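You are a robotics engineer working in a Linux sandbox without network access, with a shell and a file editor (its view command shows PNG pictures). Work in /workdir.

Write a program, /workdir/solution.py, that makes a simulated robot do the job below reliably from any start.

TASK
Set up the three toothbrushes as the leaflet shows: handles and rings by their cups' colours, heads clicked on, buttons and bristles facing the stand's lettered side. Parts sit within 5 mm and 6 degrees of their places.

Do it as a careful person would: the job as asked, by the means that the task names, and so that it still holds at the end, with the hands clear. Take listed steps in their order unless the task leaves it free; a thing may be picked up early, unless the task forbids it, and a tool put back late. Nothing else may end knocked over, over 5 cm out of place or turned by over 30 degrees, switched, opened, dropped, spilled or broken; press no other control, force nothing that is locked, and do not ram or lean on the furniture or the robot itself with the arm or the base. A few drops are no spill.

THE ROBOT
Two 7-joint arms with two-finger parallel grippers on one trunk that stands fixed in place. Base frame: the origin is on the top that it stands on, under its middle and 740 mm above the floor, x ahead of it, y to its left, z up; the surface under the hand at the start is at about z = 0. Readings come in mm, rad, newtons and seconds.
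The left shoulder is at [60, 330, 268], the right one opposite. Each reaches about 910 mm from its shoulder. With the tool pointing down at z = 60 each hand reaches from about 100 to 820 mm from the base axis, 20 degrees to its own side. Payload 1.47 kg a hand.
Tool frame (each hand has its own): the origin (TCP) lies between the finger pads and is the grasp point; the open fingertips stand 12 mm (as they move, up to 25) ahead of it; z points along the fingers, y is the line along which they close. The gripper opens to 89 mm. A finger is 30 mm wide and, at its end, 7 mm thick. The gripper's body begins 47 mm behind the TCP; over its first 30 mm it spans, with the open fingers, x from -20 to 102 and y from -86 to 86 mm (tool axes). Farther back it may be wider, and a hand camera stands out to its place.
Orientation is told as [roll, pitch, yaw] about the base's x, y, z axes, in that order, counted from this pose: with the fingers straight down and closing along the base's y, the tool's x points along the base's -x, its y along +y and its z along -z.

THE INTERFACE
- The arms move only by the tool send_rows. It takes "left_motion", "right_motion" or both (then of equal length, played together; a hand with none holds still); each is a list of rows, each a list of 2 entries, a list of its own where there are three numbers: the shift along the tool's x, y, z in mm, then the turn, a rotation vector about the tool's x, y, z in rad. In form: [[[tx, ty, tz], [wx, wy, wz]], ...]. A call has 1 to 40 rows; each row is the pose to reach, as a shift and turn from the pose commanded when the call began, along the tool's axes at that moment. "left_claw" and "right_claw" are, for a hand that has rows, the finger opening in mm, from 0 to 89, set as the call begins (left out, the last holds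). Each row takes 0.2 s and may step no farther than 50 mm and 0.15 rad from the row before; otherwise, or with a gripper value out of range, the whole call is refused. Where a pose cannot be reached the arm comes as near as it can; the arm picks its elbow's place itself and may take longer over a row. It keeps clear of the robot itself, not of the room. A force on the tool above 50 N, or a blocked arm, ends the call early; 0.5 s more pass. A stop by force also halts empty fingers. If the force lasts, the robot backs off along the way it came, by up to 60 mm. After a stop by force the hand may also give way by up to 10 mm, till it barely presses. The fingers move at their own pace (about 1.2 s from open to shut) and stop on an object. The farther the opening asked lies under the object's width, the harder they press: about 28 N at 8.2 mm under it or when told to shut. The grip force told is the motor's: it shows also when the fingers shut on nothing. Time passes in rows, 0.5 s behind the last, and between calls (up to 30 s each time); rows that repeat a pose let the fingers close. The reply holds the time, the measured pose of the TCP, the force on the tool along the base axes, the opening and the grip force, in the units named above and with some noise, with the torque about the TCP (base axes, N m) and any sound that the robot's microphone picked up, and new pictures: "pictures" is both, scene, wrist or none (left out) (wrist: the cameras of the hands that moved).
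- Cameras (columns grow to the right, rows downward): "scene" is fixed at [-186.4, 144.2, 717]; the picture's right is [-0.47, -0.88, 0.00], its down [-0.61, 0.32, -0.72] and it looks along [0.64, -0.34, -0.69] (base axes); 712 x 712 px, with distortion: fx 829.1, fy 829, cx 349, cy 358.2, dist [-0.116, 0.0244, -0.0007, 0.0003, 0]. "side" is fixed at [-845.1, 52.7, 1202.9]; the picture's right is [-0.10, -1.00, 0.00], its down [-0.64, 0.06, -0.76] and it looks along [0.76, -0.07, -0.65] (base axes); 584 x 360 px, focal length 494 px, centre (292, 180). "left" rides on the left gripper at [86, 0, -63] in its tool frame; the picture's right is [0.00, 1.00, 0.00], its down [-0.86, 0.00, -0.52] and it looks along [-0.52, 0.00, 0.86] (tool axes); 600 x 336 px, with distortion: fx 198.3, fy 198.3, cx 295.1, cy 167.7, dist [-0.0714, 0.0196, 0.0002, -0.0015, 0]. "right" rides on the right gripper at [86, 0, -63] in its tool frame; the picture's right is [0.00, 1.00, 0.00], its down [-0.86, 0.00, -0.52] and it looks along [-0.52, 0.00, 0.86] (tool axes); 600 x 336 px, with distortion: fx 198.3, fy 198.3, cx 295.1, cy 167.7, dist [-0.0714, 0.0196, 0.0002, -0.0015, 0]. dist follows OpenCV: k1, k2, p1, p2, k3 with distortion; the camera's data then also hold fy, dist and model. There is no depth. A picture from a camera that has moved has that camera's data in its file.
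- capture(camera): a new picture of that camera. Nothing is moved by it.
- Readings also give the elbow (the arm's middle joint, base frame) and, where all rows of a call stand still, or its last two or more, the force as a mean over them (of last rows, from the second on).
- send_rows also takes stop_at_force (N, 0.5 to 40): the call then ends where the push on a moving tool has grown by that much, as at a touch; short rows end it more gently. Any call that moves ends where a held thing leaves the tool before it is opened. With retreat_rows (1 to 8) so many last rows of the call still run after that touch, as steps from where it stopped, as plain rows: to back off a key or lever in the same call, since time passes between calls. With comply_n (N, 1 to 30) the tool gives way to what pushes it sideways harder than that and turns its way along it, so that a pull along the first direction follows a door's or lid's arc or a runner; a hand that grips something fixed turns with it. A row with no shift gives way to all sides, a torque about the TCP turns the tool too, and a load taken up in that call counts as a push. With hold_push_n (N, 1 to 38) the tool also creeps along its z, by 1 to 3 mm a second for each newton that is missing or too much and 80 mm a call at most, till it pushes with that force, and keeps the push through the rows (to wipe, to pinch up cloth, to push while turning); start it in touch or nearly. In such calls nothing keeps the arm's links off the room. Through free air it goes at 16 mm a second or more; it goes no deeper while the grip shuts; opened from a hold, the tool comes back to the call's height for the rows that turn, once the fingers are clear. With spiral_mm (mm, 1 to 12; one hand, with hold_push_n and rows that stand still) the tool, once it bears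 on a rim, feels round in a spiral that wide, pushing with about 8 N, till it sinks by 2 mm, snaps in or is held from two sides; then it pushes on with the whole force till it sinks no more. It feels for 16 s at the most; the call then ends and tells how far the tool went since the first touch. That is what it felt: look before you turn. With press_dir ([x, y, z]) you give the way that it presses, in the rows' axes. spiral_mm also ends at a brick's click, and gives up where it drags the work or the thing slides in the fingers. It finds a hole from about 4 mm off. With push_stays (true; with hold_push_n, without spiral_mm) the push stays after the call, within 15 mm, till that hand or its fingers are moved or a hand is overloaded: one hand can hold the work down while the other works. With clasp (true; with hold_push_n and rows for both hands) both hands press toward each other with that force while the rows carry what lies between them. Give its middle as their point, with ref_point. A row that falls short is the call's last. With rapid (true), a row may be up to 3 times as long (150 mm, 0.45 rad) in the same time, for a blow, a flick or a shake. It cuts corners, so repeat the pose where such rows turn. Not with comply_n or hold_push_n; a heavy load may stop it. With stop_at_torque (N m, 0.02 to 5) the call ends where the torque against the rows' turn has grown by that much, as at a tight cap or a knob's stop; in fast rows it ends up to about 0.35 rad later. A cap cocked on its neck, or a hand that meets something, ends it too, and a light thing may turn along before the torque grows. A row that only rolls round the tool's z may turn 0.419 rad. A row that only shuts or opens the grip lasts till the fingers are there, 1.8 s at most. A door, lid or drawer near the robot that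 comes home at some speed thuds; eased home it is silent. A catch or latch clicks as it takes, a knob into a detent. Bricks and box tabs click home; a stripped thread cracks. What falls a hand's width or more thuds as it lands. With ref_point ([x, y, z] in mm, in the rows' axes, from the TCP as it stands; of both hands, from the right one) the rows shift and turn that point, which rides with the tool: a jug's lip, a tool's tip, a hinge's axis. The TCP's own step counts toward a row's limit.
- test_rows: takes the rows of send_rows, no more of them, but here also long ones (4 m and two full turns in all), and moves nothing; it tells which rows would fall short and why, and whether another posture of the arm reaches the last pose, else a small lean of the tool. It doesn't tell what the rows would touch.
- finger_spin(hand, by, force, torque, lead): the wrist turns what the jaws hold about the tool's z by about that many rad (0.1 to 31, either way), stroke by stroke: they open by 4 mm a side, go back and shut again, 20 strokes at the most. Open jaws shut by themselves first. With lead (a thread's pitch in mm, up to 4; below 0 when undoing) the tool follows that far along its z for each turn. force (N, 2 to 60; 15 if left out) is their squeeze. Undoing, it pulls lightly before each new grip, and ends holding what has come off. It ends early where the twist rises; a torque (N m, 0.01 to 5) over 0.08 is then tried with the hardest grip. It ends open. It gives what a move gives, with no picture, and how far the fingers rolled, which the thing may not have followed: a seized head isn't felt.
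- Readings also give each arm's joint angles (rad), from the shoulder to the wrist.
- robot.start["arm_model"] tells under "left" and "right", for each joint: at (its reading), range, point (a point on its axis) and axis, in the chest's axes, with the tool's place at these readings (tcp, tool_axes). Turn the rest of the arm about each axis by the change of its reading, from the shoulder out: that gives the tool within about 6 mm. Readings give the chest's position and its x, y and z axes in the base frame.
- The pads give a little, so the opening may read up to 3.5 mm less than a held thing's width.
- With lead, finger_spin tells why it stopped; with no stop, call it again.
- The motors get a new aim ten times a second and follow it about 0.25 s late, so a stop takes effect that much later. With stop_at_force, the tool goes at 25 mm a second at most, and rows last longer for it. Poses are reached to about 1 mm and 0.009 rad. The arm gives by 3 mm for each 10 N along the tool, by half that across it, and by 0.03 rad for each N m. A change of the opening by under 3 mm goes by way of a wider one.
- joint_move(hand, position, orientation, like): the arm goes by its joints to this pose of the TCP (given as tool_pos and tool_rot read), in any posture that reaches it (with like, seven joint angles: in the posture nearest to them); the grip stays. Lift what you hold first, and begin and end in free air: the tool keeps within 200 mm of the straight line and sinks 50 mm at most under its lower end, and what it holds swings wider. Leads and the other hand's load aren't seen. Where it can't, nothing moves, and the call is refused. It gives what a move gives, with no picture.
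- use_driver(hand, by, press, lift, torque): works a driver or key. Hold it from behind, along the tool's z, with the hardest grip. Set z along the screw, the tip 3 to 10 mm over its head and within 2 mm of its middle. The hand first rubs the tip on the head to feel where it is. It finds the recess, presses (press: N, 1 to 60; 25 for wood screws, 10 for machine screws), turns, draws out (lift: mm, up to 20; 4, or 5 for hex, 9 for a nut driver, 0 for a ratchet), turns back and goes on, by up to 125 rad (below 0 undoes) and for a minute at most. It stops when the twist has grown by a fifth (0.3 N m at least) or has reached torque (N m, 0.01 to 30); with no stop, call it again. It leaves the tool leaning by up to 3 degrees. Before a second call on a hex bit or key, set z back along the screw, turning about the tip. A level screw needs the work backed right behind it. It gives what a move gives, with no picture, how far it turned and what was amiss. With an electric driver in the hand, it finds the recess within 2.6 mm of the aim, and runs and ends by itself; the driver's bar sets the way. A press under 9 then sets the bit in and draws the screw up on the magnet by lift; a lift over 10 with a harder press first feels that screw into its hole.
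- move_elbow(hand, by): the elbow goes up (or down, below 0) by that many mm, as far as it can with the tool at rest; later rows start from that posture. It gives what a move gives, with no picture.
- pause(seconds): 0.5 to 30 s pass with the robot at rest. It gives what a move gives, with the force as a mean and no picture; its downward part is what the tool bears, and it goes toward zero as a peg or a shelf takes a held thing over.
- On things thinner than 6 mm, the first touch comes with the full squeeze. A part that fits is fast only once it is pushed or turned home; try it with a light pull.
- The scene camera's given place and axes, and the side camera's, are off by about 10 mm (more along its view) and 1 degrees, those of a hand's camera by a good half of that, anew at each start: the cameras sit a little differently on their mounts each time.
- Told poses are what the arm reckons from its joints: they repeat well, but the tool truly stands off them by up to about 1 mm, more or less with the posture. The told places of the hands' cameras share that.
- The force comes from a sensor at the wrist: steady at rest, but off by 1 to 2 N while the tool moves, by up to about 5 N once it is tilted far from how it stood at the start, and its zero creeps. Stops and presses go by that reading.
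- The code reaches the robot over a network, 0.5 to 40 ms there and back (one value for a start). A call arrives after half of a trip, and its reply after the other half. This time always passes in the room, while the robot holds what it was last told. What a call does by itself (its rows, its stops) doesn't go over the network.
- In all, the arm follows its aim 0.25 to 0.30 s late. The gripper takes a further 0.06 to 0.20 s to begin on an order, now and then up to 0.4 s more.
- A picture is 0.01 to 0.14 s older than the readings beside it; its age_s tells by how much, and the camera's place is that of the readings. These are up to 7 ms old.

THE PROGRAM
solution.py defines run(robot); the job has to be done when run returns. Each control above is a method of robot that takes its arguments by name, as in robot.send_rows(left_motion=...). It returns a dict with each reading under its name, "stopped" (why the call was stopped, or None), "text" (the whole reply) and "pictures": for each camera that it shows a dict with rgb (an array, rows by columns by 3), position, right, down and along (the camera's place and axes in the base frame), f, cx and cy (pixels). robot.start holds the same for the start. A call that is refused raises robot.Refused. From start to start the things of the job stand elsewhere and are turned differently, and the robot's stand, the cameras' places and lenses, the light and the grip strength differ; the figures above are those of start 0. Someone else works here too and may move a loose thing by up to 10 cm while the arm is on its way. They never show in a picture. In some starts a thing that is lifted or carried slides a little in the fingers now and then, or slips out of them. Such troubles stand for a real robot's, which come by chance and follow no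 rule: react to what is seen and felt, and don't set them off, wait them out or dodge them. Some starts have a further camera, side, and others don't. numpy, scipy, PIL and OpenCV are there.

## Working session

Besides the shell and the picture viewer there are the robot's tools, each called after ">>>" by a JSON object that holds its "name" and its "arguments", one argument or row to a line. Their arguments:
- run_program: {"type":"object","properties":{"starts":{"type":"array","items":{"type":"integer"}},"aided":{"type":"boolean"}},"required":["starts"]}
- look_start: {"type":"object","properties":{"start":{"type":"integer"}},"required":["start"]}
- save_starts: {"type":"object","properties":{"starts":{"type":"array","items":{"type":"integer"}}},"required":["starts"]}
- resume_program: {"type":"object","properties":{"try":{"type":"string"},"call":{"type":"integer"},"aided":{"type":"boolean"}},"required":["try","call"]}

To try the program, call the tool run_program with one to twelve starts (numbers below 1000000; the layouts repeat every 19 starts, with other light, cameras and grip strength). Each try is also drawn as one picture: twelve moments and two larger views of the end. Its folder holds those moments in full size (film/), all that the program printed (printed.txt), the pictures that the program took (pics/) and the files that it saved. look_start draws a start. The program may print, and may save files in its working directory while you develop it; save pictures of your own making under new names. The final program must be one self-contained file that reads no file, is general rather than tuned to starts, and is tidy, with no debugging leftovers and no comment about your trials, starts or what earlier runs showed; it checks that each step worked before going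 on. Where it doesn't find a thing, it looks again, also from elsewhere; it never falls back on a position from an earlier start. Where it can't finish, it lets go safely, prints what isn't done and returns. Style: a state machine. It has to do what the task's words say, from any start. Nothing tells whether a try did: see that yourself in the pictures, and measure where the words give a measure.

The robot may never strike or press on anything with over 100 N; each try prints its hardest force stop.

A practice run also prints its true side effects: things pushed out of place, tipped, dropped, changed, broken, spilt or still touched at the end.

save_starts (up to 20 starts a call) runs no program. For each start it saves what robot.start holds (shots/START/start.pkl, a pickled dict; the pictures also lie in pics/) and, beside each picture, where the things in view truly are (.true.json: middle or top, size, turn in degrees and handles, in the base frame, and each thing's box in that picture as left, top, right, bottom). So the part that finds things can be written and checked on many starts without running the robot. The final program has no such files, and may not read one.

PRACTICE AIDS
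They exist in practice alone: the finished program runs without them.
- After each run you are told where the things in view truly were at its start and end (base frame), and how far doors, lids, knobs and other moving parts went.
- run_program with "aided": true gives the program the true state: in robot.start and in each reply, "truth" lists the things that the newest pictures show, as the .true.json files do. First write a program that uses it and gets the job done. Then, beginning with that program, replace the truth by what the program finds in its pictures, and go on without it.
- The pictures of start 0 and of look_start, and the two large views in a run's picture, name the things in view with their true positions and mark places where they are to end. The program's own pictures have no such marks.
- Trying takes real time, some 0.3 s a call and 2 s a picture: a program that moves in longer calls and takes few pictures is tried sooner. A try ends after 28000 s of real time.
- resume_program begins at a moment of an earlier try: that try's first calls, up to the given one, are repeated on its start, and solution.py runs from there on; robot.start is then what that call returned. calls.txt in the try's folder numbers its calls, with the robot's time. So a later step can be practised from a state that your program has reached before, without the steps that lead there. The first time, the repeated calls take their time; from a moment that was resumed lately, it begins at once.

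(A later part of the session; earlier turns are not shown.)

```bash
cd /workdir; wc -l dev/p*.py dev/shim.py; cat dev/p4_arm.py
```

```text
   102 dev/p1_geometry.py
   201 dev/p2_view.py
    87 dev/p3_body.py
   296 dev/p4_arm.py
   372 dev/p5_things.py
   327 dev/p6_bench.py
   538 dev/p7_job.py
    11 dev/pics.py
   191 dev/shim.py
  2125 total


# ----------------------------------------------------------------------------
# Moving an arm
# ----------------------------------------------------------------------------

CEILING = 345.0       # the TCP stays under this height
ROOM = 12.0           # clearance kept on the way
CARRIED = 75.0        # a carried part stays so high over the bench
DRAWN_BACK = 65.0     # a hand that is in trouble goes back by so much
ELBOW_STRAY = 75.0    # the elbow is raised again where it has swung farther than this
NEAR_WALL = 200.0     # with the elbow so near to a wall, the arm goes in short legs
ROW_TURN, LEG_ROWS, CALL_ROWS = 0.135, 8, 36


class Trouble(Exception):
    """A step didn't go as planned."""


class Bump(Trouble):
    """The arm ran into something, or didn't get where it was sent."""


def heading_of(pose):
    return bearing(pose.R[:, 1]) - np.pi / 2


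def rotation_vector(R):
    return Rotation.from_matrix(R).as_rotvec()


def stretch(a, b, step, spin=None, bulge=0.0):
    """Poses from a (left out) to b, turning by spin about the vertical and bowed sideways by bulge."""
    headings = heading_of(a), heading_of(b)
    spin = wrap(headings[1] - headings[0]) if spin is None else spin
    leans = [rotation_vector(aim(h).T @ pose.R) for h, pose in zip(headings, (a, b))]
    side = bulge * unit(np.cross(UP, b.p - a.p))
    count = max(np.hypot(norm(b.p - a.p), np.pi * bulge) / step, (abs(spin) + norm(leans[1] - leans[0])) / ROW_TURN)
    return [Pose(a.p + s * (b.p - a.p) + np.sin(np.pi * s) * side,
                 aim(headings[0] + s * spin) @ turn(*leans[0] + s * (leans[1] - leans[0])))
            for s in np.linspace(0, 1, int(count) + 2)[1:]]


def apart(a, b):
    """The distance between two poses, and the angle between them."""
    return norm(a.p - b.p), norm(rotation_vector(a.R.T @ b.R))


def stacked(poses):
    return np.array([pose.p for pose in poses]), np.array([pose.R for pose in poses])


def separations(poses, marks):
    """For each mark and pose: how far apart they are, with a turn by 1 degree counting as 1 mm."""
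    p, R = stacked(poses)
    return np.reshape([norm(p - mark.p) + 40 * norm((R - mark.R).reshape(-1, 9)) for mark in marks], (-1, len(poses)))


def cheapest(costs, count):
    return [k for k in np.argsort(costs)[:count] if np.isfinite(costs[k])]


def ranked(options):
    """The options without the cost that each begins with, the cheapest first."""
    return [options[k][1:] for k in cheapest([option[0] for option in options], None)]


class Arm:
    """One arm with its hand and hand camera."""

    def __init__(self, robot, name):
        self.robot, self.name = robot, name
        model = robot.start["arm_model"][name]
        self.shoulder = np.add(robot.start["chest position"], model["point"][0])
        self.roll_sign = np.sign(np.dot(model["axis"][6], model["tool_axes"][2]))
        self.mount, self.calibrated, self.balance = Pose(), False, np.ones(3)
        self.load = self.grip = None
        self.walls = []                    # the upright ones, that behind the bench first
        self.bumps, self.missed = [], []   # where it bumped, and where it was going then
        self.read(robot.start)
        self.command = self.pose

    def read(self, reply):
        def value(key):
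            return np.array(reply[f"{self.name}_{key}"], float)

        self.pose = Pose(value("tool_pos"), Rotation.from_euler("xyz", value("tool_rot")).as_matrix() @ TOOL_DOWN)
        self.gap, self.elbow = float(value("finger_gap")), value("elbow")
        self.roll = value("joint angles")[6] * self.roll_sign

    @property
    def holding(self):
        return self.load is not None and self.gap > 3

    def carried(self):
        """Points round the load in the tool frame, with a little room for it to slide."""
        return self.grip(self.load.hull(10)) if self.load else np.zeros((0, 3))

    def call(self, control, **arguments):
        try:
            reply = getattr(self.robot, control)(**arguments)
        except self.robot.Refused as refusal:
            raise Trouble(f"{control} was refused: {refusal}") from refusal
        self.read(reply)
        return reply

    def rows(self, poses):
        rows, last = [], np.zeros(3)
        for pose in poses:
            short = rotation_vector(self.command.R.T @ pose.R)
            last = min((short, short - 2 * np.pi * unit(short)), key=lambda vector: norm(vector - last))
            rows.append([self.command.local(pose.p).tolist(), last.tolist()])
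        return {f"{self.name}_motion": rows}

    def send(self, poses, gap=None, pressing=False, **options):
        """One call; raises Trouble where it ends early, but for a touch that was asked for."""
        if gap is not None:
            options[f"{self.name}_claw"] = float(gap)
        reply = self.call("send_rows", **self.rows(poses), **options)
        stopped, goal = reply["stopped"], poses[-1]
        miss = np.concatenate([goal.local(self.pose.p), rotation_vector(goal.R.T @ self.pose.R)])
        short = not pressing and (norm(miss[:3]) > 6 or norm(miss[3:]) > 0.06)
        self.command = self.pose if stopped or short else goal.nudged(miss * (0.0 if pressing else 0.25))
        if stopped and "as was asked" not in stopped:
            raise (Bump if "blocked" in stopped or "limit" in stopped else Trouble)(stopped)
        if self.load and not self.holding:
            raise Trouble("it slipped out of the fingers")
        if "thud" in reply["text"]:
            raise Trouble("something fell")
        if short and not stopped:
            raise Bump(f"the {self.name} hand fell short of its aim")
        return reply

    def follow(self, poses, gap=None, in_free_air=False):
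        """Moves along the poses; where it bumps, it notes the place and backs off the way it came."""
        way, sent = [self.command] + poses, 0
        try:
            while sent < len(poses):
                cramped = in_free_air and any(wall.distance(self.elbow) < NEAR_WALL for wall in self.walls)
                leg = poses[sent:sent + (3 if cramped else LEG_ROWS)]
                self.send(leg, gap)
                sent += len(leg)
                stray = norm(self.elbow - posture(self.shoulder, self.pose.p, self.pose.R)[0])
                if in_free_air and stray > ELBOW_STRAY / (1 + cramped):
                    self.call("move_elbow", hand=self.name, by=200)
        except Bump:
            here = np.argmin(separations(way, [self.pose]))
            self.bumps.append(way[min(here + 1, len(poses))])
            for pose in way[max(here - 3, 0):here][::-1]:
                self.send(stretch(self.command, pose, 15.0))
            raise

    def glide(self, goal, step=25.0, gap=None):
        self.follow(stretch(self.command, goal, step) + [goal], gap)

    def touch(self, goal, force, step=5.0):
        """Goes slowly toward goal; true if the force grew by so much before it got there."""
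        step = max(step, norm(goal.p - self.command.p) / CALL_ROWS)
        return bool(self.send(stretch(self.command, goal, step), stop_at_force=force)["stopped"])

    def press(self, goal, force):
        return self.send(stretch(self.command, goal, 1.5), pressing=True, stop_at_force=force)

    def shove(self, shift):
        """Moves sideways with a light force, giving way to what gets under the fingers."""
        self.send(stretch(self.command, self.command.shifted(shift), 3.0), pressing=True, stop_at_force=15, comply_n=6)
        self.command = self.pose

    def set_gap(self, gap):
        self.send([self.command] * (3 + int(abs(gap - self.gap) / 14)), gap, pressing=True)

    def take(self, part):
        """Notes that the fingers have closed on the part."""
        self.load, self.grip = part, part.settled(self.pose.inverse() @ part.pose)
        part.lose_sight()
        part.held = True

    def lose(self):
        """Notes that the hand no longer holds its part."""
        part, self.load = self.load, None
        part.held = False
        return part

    def release(self, pose):
        part = self.lose()
        part.pose = pose
        self.glide(Pose((*self.command.p[:2], self.pose.p[2]), self.command.R))
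        self.set_gap(part.OPENING)

    def look(self):
        return View(self.send([self.command], pictures="wrist")["pictures"][self.name], self)

    def reaches(self, poses):
        """Whether the robot says that it can follow these poses."""
        every = -(-len(poses) // 40)
        return "every row is in reach" in self.robot.test_rows(**self.rows(poses[::-every][::-1]))["text"]

    def easy_pose(self, p, roll):
        """The tool pointing down at p, with the last joint at this angle."""
        return Pose(p, aim(bearing(p - self.shoulder) + np.pi - roll))

    def strain(self, poses):
        """For each pose: 0 where the arm is at ease, 1 or more where it hardly gets there."""
        elbow, wrist, bend, roll = posture(self.shoulder, *stacked(poses))
        span = wrist - self.shoulder
        return np.max([(250 - norm(span)) / 65, (norm(span) - 560) / 75, (170 - norm(span[:, :2])) / 70,
                       (0.4 - bend) / 0.4, (np.abs(roll) - 2.3) / 0.95, np.zeros_like(roll),
                       *((250 - wall.distance(elbow)) / 70 for wall in self.walls[:1])], 0)

    def solids(self, pose):
        """The room that this arm takes up with its tool at pose."""
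        elbow, wrist, _, _ = posture(self.shoulder, pose.p, pose.R)
        return [self.column(85), Rod(self.shoulder, elbow, 75), Rod(elbow, wrist, 65),
                Rod(pose((0, 0, -250)), pose((0, 0, -50)), 75), Rod(pose((0, 0, -80)), pose((80, 0, -80)), 40)]

    def column(self, radius=65):
        return Rod(self.shoulder * FLAT, self.shoulder, radius)

    def clearance(self, poses, solids, gap, laden=False):
        """For each solid and pose: how far the hand and the links, and with laden the load, stay from it."""
        p, R = stacked(poses)
        points = np.concatenate([hand_points(gap), *[self.carried()] * laden]) @ R.transpose(0, 2, 1) + p[:, None]
        elbow, wrist, _, _ = posture(self.shoulder, p, R)
        links = elbow[:, None] + np.linspace(0, 1, 6)[:, None] * (wrist - elbow)[:, None]
        return np.array([self.column().distance(points).min(1)]
                        + [np.minimum(solid.distance(points).min(1), (solid.distance(links) - FOREARM_RADII).min(1))
                           for solid in solids])

    def spins(self, goal):
        """The turns about the vertical that lead to goal without passing the last joint's stop."""
        short = wrap(heading_of(goal) - heading_of(self.command))
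        rolls = posture(self.shoulder, *stacked([self.command] + stretch(self.command, goal, 60.0)))[3]
        end = self.roll + np.sum(wrap(np.diff(rolls))) + wrap(rolls[0] - self.roll)
        around_spin = short + 2 * np.pi * np.sign(end)
        return [short] if abs(end) < np.pi else [short, around_spin] if abs(end) < np.pi + 0.06 else [around_spin]

    def ways(self, goal):
        """Ways up and across to above goal, the lowest and straightest first, but last those that carry low."""
        start, step = self.command, 30.0 if self.load else 45.0
        lowest = ends = max(start.p[2], goal.p[2])
        far = norm((goal.p - start.p) * FLAT) > 40
        if self.load and far:
            lowest = max(lowest, *(pose.p[2] - pose(self.carried())[:, 2].min() + CARRIED for pose in (start, goal)))
        heights = {*np.arange(lowest, CEILING - 15, 35), max(CEILING, lowest), ends}
        shapes = sorted(itertools.product(heights, (0, 70, -70, 150, -150) if far else (0,)),
                        key=lambda shape: shape[0] + 0.6 * abs(shape[1]) + 2 * CEILING * (shape[0] < lowest))
        for stepwise, spin, (height, bulge) in itertools.product((False, True), self.spins(goal), shapes):
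            a, b = (Pose((*pose.p[:2], height), pose.R) for pose in (start, goal))
            if stepwise:    # the hand turns on the spot, halfway along
                middle = (a.p + b.p) / 2 + bulge * unit(np.cross(UP, b.p - a.p))
                before, after = Pose(middle, a.R), Pose(middle, b.R)
                across = stretch(a, before, step) + stretch(before, after, step, spin) + stretch(after, b, step)
            else:
                across = stretch(a, b, step, spin, bulge)
            yield stretch(start, a, step) + across

    def clear_ways(self, goal, solids, gap):
        """The ways that keep clear of the solids: first those that leave room for the load to slide down,
        then those with some room to spare, then the tight ones."""
        start, low, tight = self.command, [], []
        slide = self.load.SLIDE * (norm((goal.p - start.p) * FLAT) > 110) if self.load else 0
        first, last = self.clearance([start, goal], solids, gap, True).T[..., None]
        strain = max(1.0, self.strain([start, goal]).max() + 0.05)
        for way in self.ways(goal) if last.min() > 1 else ():
            poses = way + stretch(way[-1], goal, 30.0)
            bumps = separations([start] + poses, self.bumps)
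            if self.strain(poses).max() > strain or np.any(bumps < np.minimum(bumps[:, :1] - 2, 30)):
                continue
            p, room = stacked(poses)[0], self.clearance(poses, solids, gap, True) + 2
            wanted = np.minimum(first + norm(p - start.p) / 10, last + norm(p - goal.p) / 10)
            sunk = [pose.shifted(-slide * UP) for pose in way if pose.p[2] > way[-1].p[2] - 1]
            if not np.all(room > np.minimum(wanted, ROOM)):
                tight += [way] * bool(np.all(room > np.minimum(np.minimum(first, last), ROOM / 2)))
            elif slide and self.clearance(sunk, solids, gap, True).min() < 0:
                low.append(way)
            else:
                yield way
        yield from low + tight

    def route(self, goal, solids, gap, then=()):
        """A clear way to above goal, from where goal and the poses in then are in reach."""
        ways = itertools.islice(self.clear_ways(goal, solids, max(gap, self.gap)), 3)
        return next((way for way in ways if self.reaches(way + stretch(way[-1], goal, 30.0) + list(then))), None)

    def draw_back(self, solids):
        """Goes a little way up or aside, to where there is more room."""
        options = []
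        for step in DRAWN_BACK * unit(lattice((-1, 0, 1), (-1, 0, 1), (0.05, 1))):
            poses = [self.command.shifted(share * step) for share in np.linspace(0, 1, 6)]
            room, strain = self.clearance(poses, solids, self.gap, True), self.strain(poses)
            if np.all(room > np.minimum(room[:, :1] - 2, ROOM)) and strain.max() < max(1.0, strain[0] + 0.05):
                options.append((-min(room[:, -1].min(), 50) - step[2] / 3, poses[-1]))
        for goal, in ranked(options):
            if goal.p[2] < CEILING and self.reaches([goal]):
                self.touch(goal, 8)
                break
```

```bash
cd /workdir; cat dev/p7_job.py
```

```text
# ----------------------------------------------------------------------------
# The job
# ----------------------------------------------------------------------------

HIGH, PARKED = 335.0, 300.0     # TCP heights for looking round and for waiting
OPEN = 89.0
HOVER = 65.0                    # from a grasp up to where the hand looks at the part
LIFT = 45.0
ABOVE_SEAT = 16.0               # from where a part enters its seat up to where the hand looks at both
FEELS = 1.4 * np.array([(0, 0, 0), (1, 0, 0), (-1, 0, 0), (0, 1, 0), (0, -1, 0)])    # offsets tried on a rim
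HANDLE_SQUARE, BRUSH_SQUARE = rad(2.5), rad(4.5)     # a part that is turned farther is corrected
MOST_ADJUSTED = rad(20.0)       # a handle that is turned farther is lifted out and put in anew
EASING = rad(1.0)               # by so much more after each correction
MOST_MISSES, MOST_TRIES, MOST_TROUBLES = 3, 24, 40


class State(Enum):
    SURVEY = auto()       # map the bench and find the stand
    CALIBRATE = auto()    # measure the hand cameras on the stand, and find the parts
    CHOOSE = auto()       # take up the next step of the leaflet
    SEARCH = auto()       # look for a part whose place isn't known
    LOCATE = auto()       # measure it from near by
    PICK = auto()
    NUDGE = auto()        # push a fallen part that can't be got hold of out into the open
    CARRY = auto()        # take it to high above its place, and see whether it has slid
    PLACE = auto()
    INSPECT = auto()      # see whether it sits as it should
    ADJUST = auto()       # turn it square where it sits, and press a head that hasn't clicked
    RECOVER = auto()
    FINISH = auto()
    END = auto()


def first(results):
    return next((result for result in results if result), None)


class Job:
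    """Sets up the toothbrushes. Each state is the method of its name, which returns the next state."""

    def __init__(self, robot):
        self.arms = [Arm(robot, "left"), Arm(robot, "right")]
        mast = [Rod((-30, 0, 0), (-60, 0, 600), 55), drum(Pose(), 48, 80), block(Pose(), (-135, -38, 78), (66, 38, 104))]
        cameras = [Rod(picture["position"], picture["position"] - 60 * np.array(picture["along"]), 50)
                   for name, picture in robot.start["pictures"].items() if name in ("scene", "side")]
        self.bench = Bench([arm.column() for arm in self.arms], mast + cameras)
        self.views = []
        self.part = None
        self.setting_down = False     # the part is to be stood on the bench, to be taken anew
        self.unreviewed = list(self.bench.heads.values())
        self.failed_grasps, self.pushed_from = [], []
        self.troubles = 0

    def run(self):
        state = State.SURVEY
        while state is not State.END:
            try:
                state = getattr(self, state.name.lower())()
            except Exception as trouble:    # whatever goes wrong, the run ends in FINISH
                print(f"{state.name.lower()}{f' ({self.part.name})' if self.part else ''}: {trouble}")
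                self.troubles += 1
                state = State.RECOVER if self.troubles < MOST_TROUBLES else State.FINISH

    # Getting about

    def other(self, arm):
        return self.arms[arm is self.arms[0]]

    def workers(self):
        return [arm for arm in self.arms if arm.calibrated]

    def solids(self, arm, but=(), parked=False):
        """All that the arm keeps clear of; with parked, the other arm counts as out of the way."""
        other = self.other(arm)
        return self.bench.solids(but) + other.solids(self.parking(other)[0] if parked else other.pose)

    def travel(self, arm, goal, gap=None, then=()):
        """Moves to goal if there is a clear way."""
        way = arm.route(goal, self.solids(arm), gap or arm.gap, then)
        try:
            if way and arm.load:
                arm.follow(way, in_free_air=True)
                arm.touch(goal, 6)      # the load may have slid down
            elif way:
                arm.follow(way + stretch(way[-1], goal, 35.0), gap, in_free_air=True)
        except Bump:
            arm.missed += [goal, *then]
            raise
        return bool(way)

    def parking(self, arm):
        """Poses in which the arm can wait, those clear of the other arm's work first."""
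        work = [self.other(arm).shoulder] + [thing.pose.p for thing in (self.bench.stand, self.part)
                                             if thing and thing.pose]
        lanes = [Rod(a * FLAT, b * FLAT, 0) for a, b in itertools.combinations_with_replacement(work, 2)]
        outward = np.sign(arm.shoulder[1] - self.other(arm).shoulder[1])
        poses = [arm.easy_pose(arm.shoulder * FLAT + radius * level(outward * rad(degrees)) + PARKED * UP, roll)
                 for degrees in range(-70, 131, 10) for radius in (210, 270, 330) for roll in (2, 0, -2)]
        clear = arm.clearance(poses, self.bench.furniture(), OPEN).min(0) > 15
        poses = [arm.pose, *itertools.compress(poses, clear)]
        hands = np.array([pose(((0, 0, 0), (60, 0, 0))) for pose in poses]) * FLAT
        room = np.minimum(np.min([lane.distance(hands).min(1) for lane in lanes], 0), 340)
        ways = [norm(pose.p - arm.pose.p) + 100 * apart(pose, arm.pose)[1] for pose in poses]
        return [poses[k] for k in np.argsort(0.04 * np.array(ways) - room)]

    def park(self, arm):
        first(pose is arm.pose or self.travel(arm, pose) for pose in self.parking(arm)[:20])

    def use(self, arm):
        self.park(self.other(arm))
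        self.arm = arm
        return arm

    def costs(self, arm, poses, solids, gap, least=2.0):
        """How awkward each tool pose is; inf for those out of reach or too near to something."""
        strain, room = arm.strain(poses), arm.clearance(poses, solids, gap).min(0)
        costs = strain ** 2 + np.maximum(15 - room, 0) / 15 + 2 * np.sum(separations(poses, arm.missed) < 40, 0)
        return np.where((strain < 1.05) & (room > least), costs, np.inf)

    def map_room(self, rack_height):
        self.bench.map_room(self.views, rack_height)
        for arm in self.arms:
            arm.walls = self.bench.walls[:3]

    def look_round(self, arm, place, heights):
        """Views in three directions from above the place."""
        views = []
        for roll in np.copysign(2, arm.roll) * np.array([1, 0, -1]):
            if any(self.travel(arm, arm.easy_pose((*place[:2], z), roll), OPEN) for z in heights):
                views.append(arm.look())
        return views

    def lookouts(self):
        """Views from above where the hand is, then from above other places of the bench."""
        yield self.look_round(self.arm, self.arm.pose.p, (260, 300, HIGH))
        spots = lattice((230, 460), (0, -280, 280, -560, 560), (0,))
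        for spot in sorted(spots[self.bench.top.distance(spots) < -100], key=lambda p: norm(p - self.arm.pose.p)):
            self.use(min(self.workers() or self.arms, key=lambda arm: abs(norm(spot - arm.shoulder) - 480)))
            yield self.look_round(self.arm, spot, (260, 300, HIGH))

    def go_to_look(self, point, heading, gap):
        """Brings a hand above the point, its camera looking as nearly along heading as it can; false if none can."""
        ways = lattice(rad(np.arange(-180, 180, 20)), rad(np.array([0, -15, 15, -30, 30])), (0, 50, 90))
        poses = [Pose(point + (HOVER + min(away, 50)) * UP - 2 * max(away - 50, 0) * level(heading + off),
                      aim(heading + off, lean)) for off, lean, away in ways]
        options = []
        for arm in self.workers():
            costs = self.costs(arm, poses, self.solids(arm, parked=True), gap, ROOM)
            costs += ways ** 2 @ (1.0, 1.0, 1e-4) + 0.3 * (arm is not self.arm)
            best = [*cheapest(costs, 8), *np.argmin(costs.reshape(-1, 15), 1) + np.arange(0, len(costs), 15)]
            options += [(costs[k], arm, poses[k]) for k in set(best)]
        return any(self.travel(self.use(arm), pose, gap) for arm, pose in ranked(options))

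    def glances(self):
        """A view from where the hand is, then views from a little farther back and ahead."""
        arm, here = self.arm, self.arm.command
        yield arm.look()
        for by in (-55, -100, 50):
            pose = here.shifted(by * level(heading_of(here)))
            if np.isfinite(self.costs(arm, [pose], self.solids(arm), arm.gap, ROOM)[0]) and self.travel(arm, pose):
                yield arm.look()

    def sight(self, part):
        """Measures a loose part that the hand is above; if it isn't there, looks whether it is near by."""
        views = []
        for view in itertools.islice(self.glances(), 3):
            if self.bench.confirm(part, view):
                return True
            views.append(view)
        part.forget()
        self.bench.find(part, views)
        return False

    # Choosing grasps

    def targets(self, part):
        """The poses that the part may be brought to; what can't be stood up is first laid where there is room."""
        spins = rad(np.arange(0, 360, 20))
        if self.setting_down:
            spots = self.bench.free_spots(part)
            standing = [upright(spot + part.LET_GO * UP, spin) for spot in spots for spin in spins]
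            lying = [part.resting(Pose(spot - part.height / 2 * level(spin), aim(spin, np.pi / 2)))
                     for spot in spots[:2] for spin in spins[::2]]
            return standing + lying
        seat = self.bench.seat(part)
        return [seat.spun(spin) for spin in spins] if isinstance(part, Ring) else [seat]

    def placings(self, arm, grip, targets, solids):
        """Cost and tool pose for each target that the part can be brought to when held so, the best first."""
        poses = [target @ grip.inverse() for target in targets]
        costs = self.costs(arm, poses, solids, self.part.OPENING)
        costs += [abs(wrap(heading_of(pose) - self.bench.stand.pose.yaw - np.pi / 2)) / 10 for pose in poses]
        costs += [norm(target.p - arm.pose.p) / 1500 * self.setting_down + 2 * target.tilt for target in targets]
        flat = np.where([target.tilt > 1 for target in targets], costs, np.inf)
        return [(costs[k], poses[k]) for k in dict.fromkeys(cheapest(costs, 6) + cheapest(flat, 4))]

    def holds(self, part):
        """The arms and ways to hold the part with which it can be put in place, the best first."""
        ways, penalties = zip(*part.grasps())
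        poses, targets, options = [part.grasp(*way) for way in ways], self.targets(part), []
        penalties = penalties + np.sum(separations(poses, self.failed_grasps) < 27, 0)
        for arm in self.workers():
            solids = self.solids(arm, [part], parked=True)
            costs = self.costs(arm, poses, solids, part.OPENING) + penalties + 0.2 * (arm is not self.arm)
            for k in cheapest(costs, 16):
                for cost, _ in self.placings(arm, poses[k].inverse() @ part.pose, targets, solids)[:1]:
                    options.append((costs[k] + cost, arm, ways[k]))
        return ranked(options)

    def can_carry(self, part, grasp):
        """Whether the hand, which is above the part, would have a way on from there with it."""
        laden, solids = copy.copy(self.arm), self.solids(self.arm, [part])
        laden.load, laden.grip = part, grasp.inverse() @ part.pose
        return any(laden.route(pose.shifted(self.rise()), solids, part.OPENING, [pose])
                   for _, pose in self.placings(laden, laden.grip, self.targets(part), solids))

    def hover_over(self, part):
        """Brings a hand above the part; returns the way in which it is to hold it, if there is one.
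        What lies, or can't be taken straight to its place, is to be set down on the way."""
        for self.setting_down in (True,) if part.lying else (False, True):
            for arm, way in self.holds(part):
                grasp = part.grasp(*way)
                if self.travel(self.use(arm), grasp.shifted(HOVER * UP), part.OPENING, [grasp]):
                    if part.at_seat or self.can_carry(part, grasp):
                        return way
        return None

    def strokes(self, part):
        """The arms, first poses and shifts with which shut fingers can push the part into the open, the best first."""
        turns = lattice(rad(np.arange(0, 360, 30)), rad(np.array([0, -25, 25, -45, 45])))
        pushes = [(shift, cost + more, point) for shift, cost in self.bench.ways_out(part)
                  for point, more in part.contacts(unit(shift))]
        options = []
        for arm in self.workers():
            solids = self.solids(arm, [part], parked=True)
            for shift, cost, point in pushes:
                starts = [tips_at(point, heading, lean, 0) for heading, lean in turns]
                costs = cost + self.costs(arm, starts, solids + [part], 0, 0.5) + np.abs(turns[:, 1])
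                costs += sum(norm((point - tried) * FLAT) < 20 for tried in self.pushed_from)
                for k in cheapest(costs, 2):
                    on = [starts[k].shifted(share * shift) for share in (0.25, 0.5, 0.75, 1)]
                    options.append((costs[k] + self.costs(arm, on, solids, 0, 0.5).max(), arm, starts[k], shift))
        return ranked(options)

    def grab(self, part, way):
        """Closes the hand, which is above the part, on it; false if it isn't seen where it was."""
        arm, expected = self.arm, part.grasp(*way)
        self.failed_grasps.append(expected)
        part.misses += 1
        if not self.sight(part) or not part.measured:
            return False
        grasp = part.grasp(*way)
        shift, angle = apart(grasp, expected)
        if shift > 10 or angle > rad(12) or not self.travel(arm, grasp.shifted(HOVER * UP)):
            return False
        if arm.touch(grasp, 5) and arm.pose.p[2] > grasp.p[2] + 3:
            raise Trouble("the fingers met something on the way down")
        arm.set_gap(0)
        if abs(arm.gap - part.WIDTH) > 6:
            raise Trouble("the fingers didn't close on it")
        self.failed_grasps.pop()
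        arm.take(part)
        return True

    # Putting in place

    def check_grip(self, view):
        """Measures how the part sits in the fingers, where it may have slid."""
        arm, part = self.arm, self.part
        held = view.tool @ arm.grip
        pivot = min(held.local(view.tool.p)[2], part.height - 4)
        fits = [measure(part, held, [view], (*GRIPPED, part.TWIST), part.faced, pivot)]
        fits += [measure(part, held.shifted(-slid * UP), [view], (*SLID, part.TWIST), part.faced, pivot)
                 for slid in range(0, part.SLIDE + 1, 5)]
        pose, agrees = max(fits, key=lambda found: found[1] + 0.15 * (found is fits[0]))
        if agrees > AGREES:
            arm.grip = view.tool.inverse() @ pose
        loose = agrees < 0.3 or pose.local(view.tool.p)[2] > part.HOLD + 15
        if loose and isinstance(part, Head) and not self.setting_down:
            raise Trouble("it hangs too loosely in the fingers to be pressed on")

    def sight_both(self):
        """Measures the held part and, from here or near by, its seat."""
        views = self.glances()
        view = next(views)
        self.check_grip(view)
        if self.setting_down or any(self.bench.track_seat(self.part, view) for view in itertools.chain([view], views)):
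            return
        self.bench.handles[self.part.colour].done = False
        raise Trouble("its place isn't in sight")

    def push_home(self, goal):
        """Lowers the part, feeling round where it meets a rim, and clicks a head on; true if it went all the way."""
        arm, part = self.arm, self.part
        if self.setting_down:
            return arm.touch(goal.shifted(-35 * UP), 3, 1.5)
        for feel in FEELS @ turn(0, 0, heading_of(goal)).T:
            aim_at = goal.shifted(feel)
            if feel.any():
                arm.glide(Pose((*aim_at.p[:2], arm.pose.p[2] + 5), goal.R))
            arm.touch(aim_at.shifted(-part.SINK * UP), part.FEEL, 1.5)
            if arm.pose.p[2] < goal.p[2] + part.HOME:
                break
        else:
            return False
        return self.click(aim_at) if isinstance(part, Head) else True

    def click(self, goal):
        """Presses the held head down; true if it snaps on or bears on the handle."""
        for depth in (8, 13):
            reply = self.arm.press(goal.shifted(-depth * UP), 26)
            self.part.clicked = "snap" in reply["text"]
            if self.part.clicked or depth == 13 and self.arm.pose.p[2] > goal.p[2] - 9:
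                self.part.at_seat = True
                self.part.presses += 1
                return True
        return False

    def rise(self):
        """From the part's place up to where the hand looks at both."""
        return (ABOVE_SEAT + (0 if self.setting_down else self.part.ENTRY)) * UP

    def approach(self, rise):
        """Brings the held part above a place for it; returns the tool's pose for that place."""
        placings = self.placings(self.arm, self.arm.grip, self.targets(self.part), self.solids(self.arm))
        return first(self.travel(self.arm, pose.shifted(rise), then=[pose]) and pose for _, pose in placings)

    # States

    def survey(self):
        for arm in self.arms:
            self.views += self.look_round(arm, arm.pose.p, [HIGH])
        for views in itertools.chain([[]], self.lookouts()):
            self.views += views
            self.map_room(FULL_RACK)
            if self.bench.find_stand(self.views) and self.bench.leaflet:
                break
        return State.CALIBRATE if self.bench.stand.pose else State.FINISH

    def calibrate(self):
        bench = self.bench
        arms = sorted(self.arms, key=lambda arm: abs(norm(bench.stand.pose.p - arm.shoulder) - 500))
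        for arm in arms * 2:
            if arm.calibrated:
                continue
            self.use(arm)
            reach = (bench.stand.pose.p - arm.shoulder) * FLAT
            place = arm.shoulder + unit(reach) * np.clip(norm(reach), 290, 580)
            views = self.look_round(arm, place, (140, 180, 220, 260, 300))
            if self.travel(arm, Pose((*arm.pose.p[:2], 280), arm.command.R)):
                views.append(arm.look())
            if bench.calibrate(arm, views, bool(self.workers())):
                self.views += views
                bench.stand.face_lettering([view for view in self.views if view.arm.calibrated])
            elif not self.workers():
                bench.find_stand(views)
        if not self.workers():
            raise Trouble("the views of the stand don't agree")
        self.arm = self.arm if self.arm.calibrated else self.workers()[0]
        self.views = [view for view in self.views if view.arm.calibrated]
        self.map_room(BARE_RACK)
        for part in bench.parts:
            bench.find(part, self.views, [False])
        bench.lower_head_rack()
        return State.CHOOSE

    def choose(self):
        """Finds what is missing; then goes by the leaflet: all handles, all rings, all heads, a last look."""
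        parts = [part for part in self.bench.parts if not part.done]
        stuck = {part.colour for part in parts if part.tries >= MOST_TRIES}
        parts = sorted((part for part in parts if part.colour not in stuck), key=lambda part: bool(part.pose))
        if parts:
            self.part = parts[0]
            self.part.tries += 1
            return State.INSPECT if self.part.at_seat else State.LOCATE if self.part.pose else State.SEARCH
        self.unreviewed = [head for head in self.unreviewed if head.colour not in stuck]
        if self.unreviewed:
            self.part = self.unreviewed.pop()
            return State.INSPECT
        return State.FINISH

    def search(self):
        for views in self.lookouts():
            if self.bench.find(self.part, views):
                return State.CHOOSE
        self.part.tries += MOST_TRIES // 3
        self.part.at_seat, self.part.decoys = self.bench.handles[self.part.colour].done, []
        raise Trouble("not found")

    def locate(self):
        part = self.part
        for side in rad(np.array([0, 120, 240, 60, 180])):
            ahead = bearing(part.pose.axis) if part.lying else part.pose.yaw
            point = part.middle(part.pose) + 20 * UP if part.lying else part.grasp(0, 0, part.HOLD).p
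            if part.measured or not self.go_to_look(point, ahead + np.pi / 2 + side, part.OPENING):
                break
            if not self.sight(part):
                return State.CHOOSE
        if part.views:
            return State.PICK if part.measured else State.NUDGE
        part.forget()
        raise Trouble("no hand can look at it")

    def pick(self):
        part = self.part
        way = (part.misses < MOST_MISSES or self.bench.racked(part)) and self.hover_over(part)
        if not way:
            return State.NUDGE
        lift = LIFT / 3 if part.lying else LIFT
        if not self.grab(part, way):
            return State.CHOOSE
        part.presses = 0
        self.arm.glide(self.arm.command.shifted(lift * UP), 12)
        return State.CARRY if part.SLIDE and not self.setting_down else State.PLACE

    def nudge(self):
        part = self.part
        part.misses = 0
        for arm, start, shift in [] if self.bench.racked(part) else self.strokes(part)[:30]:
            if self.travel(self.use(arm), start.shifted(HOVER * UP), 0, [start, start.shifted(shift)]):
                self.pushed_from.append(start((0, 0, fingertip(0))))
                part.lose_sight()
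                if arm.touch(start.shifted(-2 * UP), 3, 2.5):
                    arm.glide(arm.command.shifted(UP))
                arm.shove(shift)
                arm.glide(arm.command.shifted(HOVER * UP), 15)
                return State.CHOOSE
        part.views = []
        raise Trouble("no hand can get at it")

    def carry(self):
        if self.approach(self.rise() + self.part.SLIDE * UP):
            self.check_grip(self.arm.look())
        return State.PLACE

    def place(self):
        arm, part, rise = self.arm, self.part, self.rise()
        for _ in range(4):
            goal = self.approach(rise)
            if not goal:
                raise Trouble("there is no way to its place")
            expected = goal @ arm.grip
            self.sight_both()
            target = min(self.targets(part), key=lambda target: np.dot(apart(target, expected), (1, 100)))
            shift, angle = apart(target @ arm.grip.inverse(), goal)
            goal = target @ arm.grip.inverse()
            if shift > 20 or angle > rad(10) or not self.travel(arm, goal.shifted(rise)):
                continue
            if self.push_home(goal):
                arm.release(target.shifted(-part.LET_GO * UP) if self.setting_down and target.tilt < 1 else target)
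                part.at_seat = not self.setting_down
                part.faced *= part.at_seat
                arm.glide(arm.command.shifted(HOVER * UP), 15)
                return State.INSPECT if part.at_seat else State.CHOOSE
            arm.glide(goal.shifted(rise), 8)
        raise Trouble("it doesn't go into its place")

    def inspect(self):
        part, bench = self.part, self.bench
        part.done, handle = False, bench.handles[part.colour]
        point = bench.seat(part)((0, 0, max(part.HOLD, 26)))
        if not self.go_to_look(point, bench.stand.pose.yaw + np.pi / 2, part.OPENING):
            raise Trouble("no hand can look at it")
        view = next(filter(bench.track_stand, self.glances()), None)
        if not view:
            raise Trouble("the stand isn't in sight")
        part.at_seat = bench.check_seat(part, view)
        if not part.at_seat:
            return State.CHOOSE
        askew = max(abs(bench.askew(part)), abs(bench.askew(handle))) - EASING * min(part.corrections, 3)
        if isinstance(part, Ring):
            handle.done &= askew < BRUSH_SQUARE
        elif part is handle and (not part.faced or askew > MOST_ADJUSTED):
            part.at_seat = False
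        elif askew > HANDLE_SQUARE if part is handle else askew > BRUSH_SQUARE or not part.clicked:
            return State.ADJUST
        part.done = part.at_seat
        return State.CHOOSE

    def adjust(self):
        part, bench = self.part, self.bench
        lag = wrap(bench.handles[part.colour].pose.yaw - part.pose.yaw) * part.clicked    # these two turn as one
        part.corrections += 1
        way = self.hover_over(part)
        if way and self.grab(part, way):
            arm = self.arm
            held = arm.pose @ arm.grip
            target = held.spun(wrap(bench.stand.pose.yaw - held.yaw) - lag / 2)
            arm.glide(target @ arm.grip.inverse(), 5)
            if isinstance(part, Head) and not part.clicked:
                self.click(Pose(target.p * FLAT + part.SEAT * UP, target.R) @ arm.grip.inverse())
            arm.release(target)
            arm.glide(arm.command.shifted(HOVER * UP), 15)
        return State.CHOOSE

    def recover(self):
        arm, part = self.arm, self.part
        arm.call("pause", seconds=3)
        if isinstance(arm.load, Head) and not part.presses and not self.setting_down:
            self.bench.rings[part.colour].done = False
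        if arm.holding and part.at_seat:
            arm.release(self.bench.seat(part))
            part.at_seat = True
        if arm.holding:
            self.setting_down = True
            arm.draw_back(self.solids(arm))
            self.park(self.other(arm))
            return State.PLACE
        if arm.load:
            arm.lose()
            part.at_seat = norm((arm.pose(arm.grip.p) - self.bench.seat(part).p) * FLAT) < 25
        if arm.gap < OPEN / 2:
            arm.set_gap(part.OPENING if part else OPEN)
        arm.draw_back(self.solids(arm))
        if not self.bench.stand.pose:
            return State.SURVEY
        return State.CHOOSE if part else State.CALIBRATE

    def finish(self):
        arm = self.arm
        try:
            if arm.holding:
                arm.touch(Pose(arm.pose.p * FLAT, arm.command.R), 4)
                arm.release(arm.pose @ arm.grip)
                arm.glide(arm.command.shifted(HOVER * UP), 15)
            self.park(arm)
        except Exception as trouble:
            print(f"finish: {trouble}")
        missing = [part.name for part in self.bench.parts if not part.done]
        print(f"Not done: {', '.join(missing)}." if missing else "The three toothbrushes are set up.")
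        return State.END


def run(robot):
    Job(robot).run()
```

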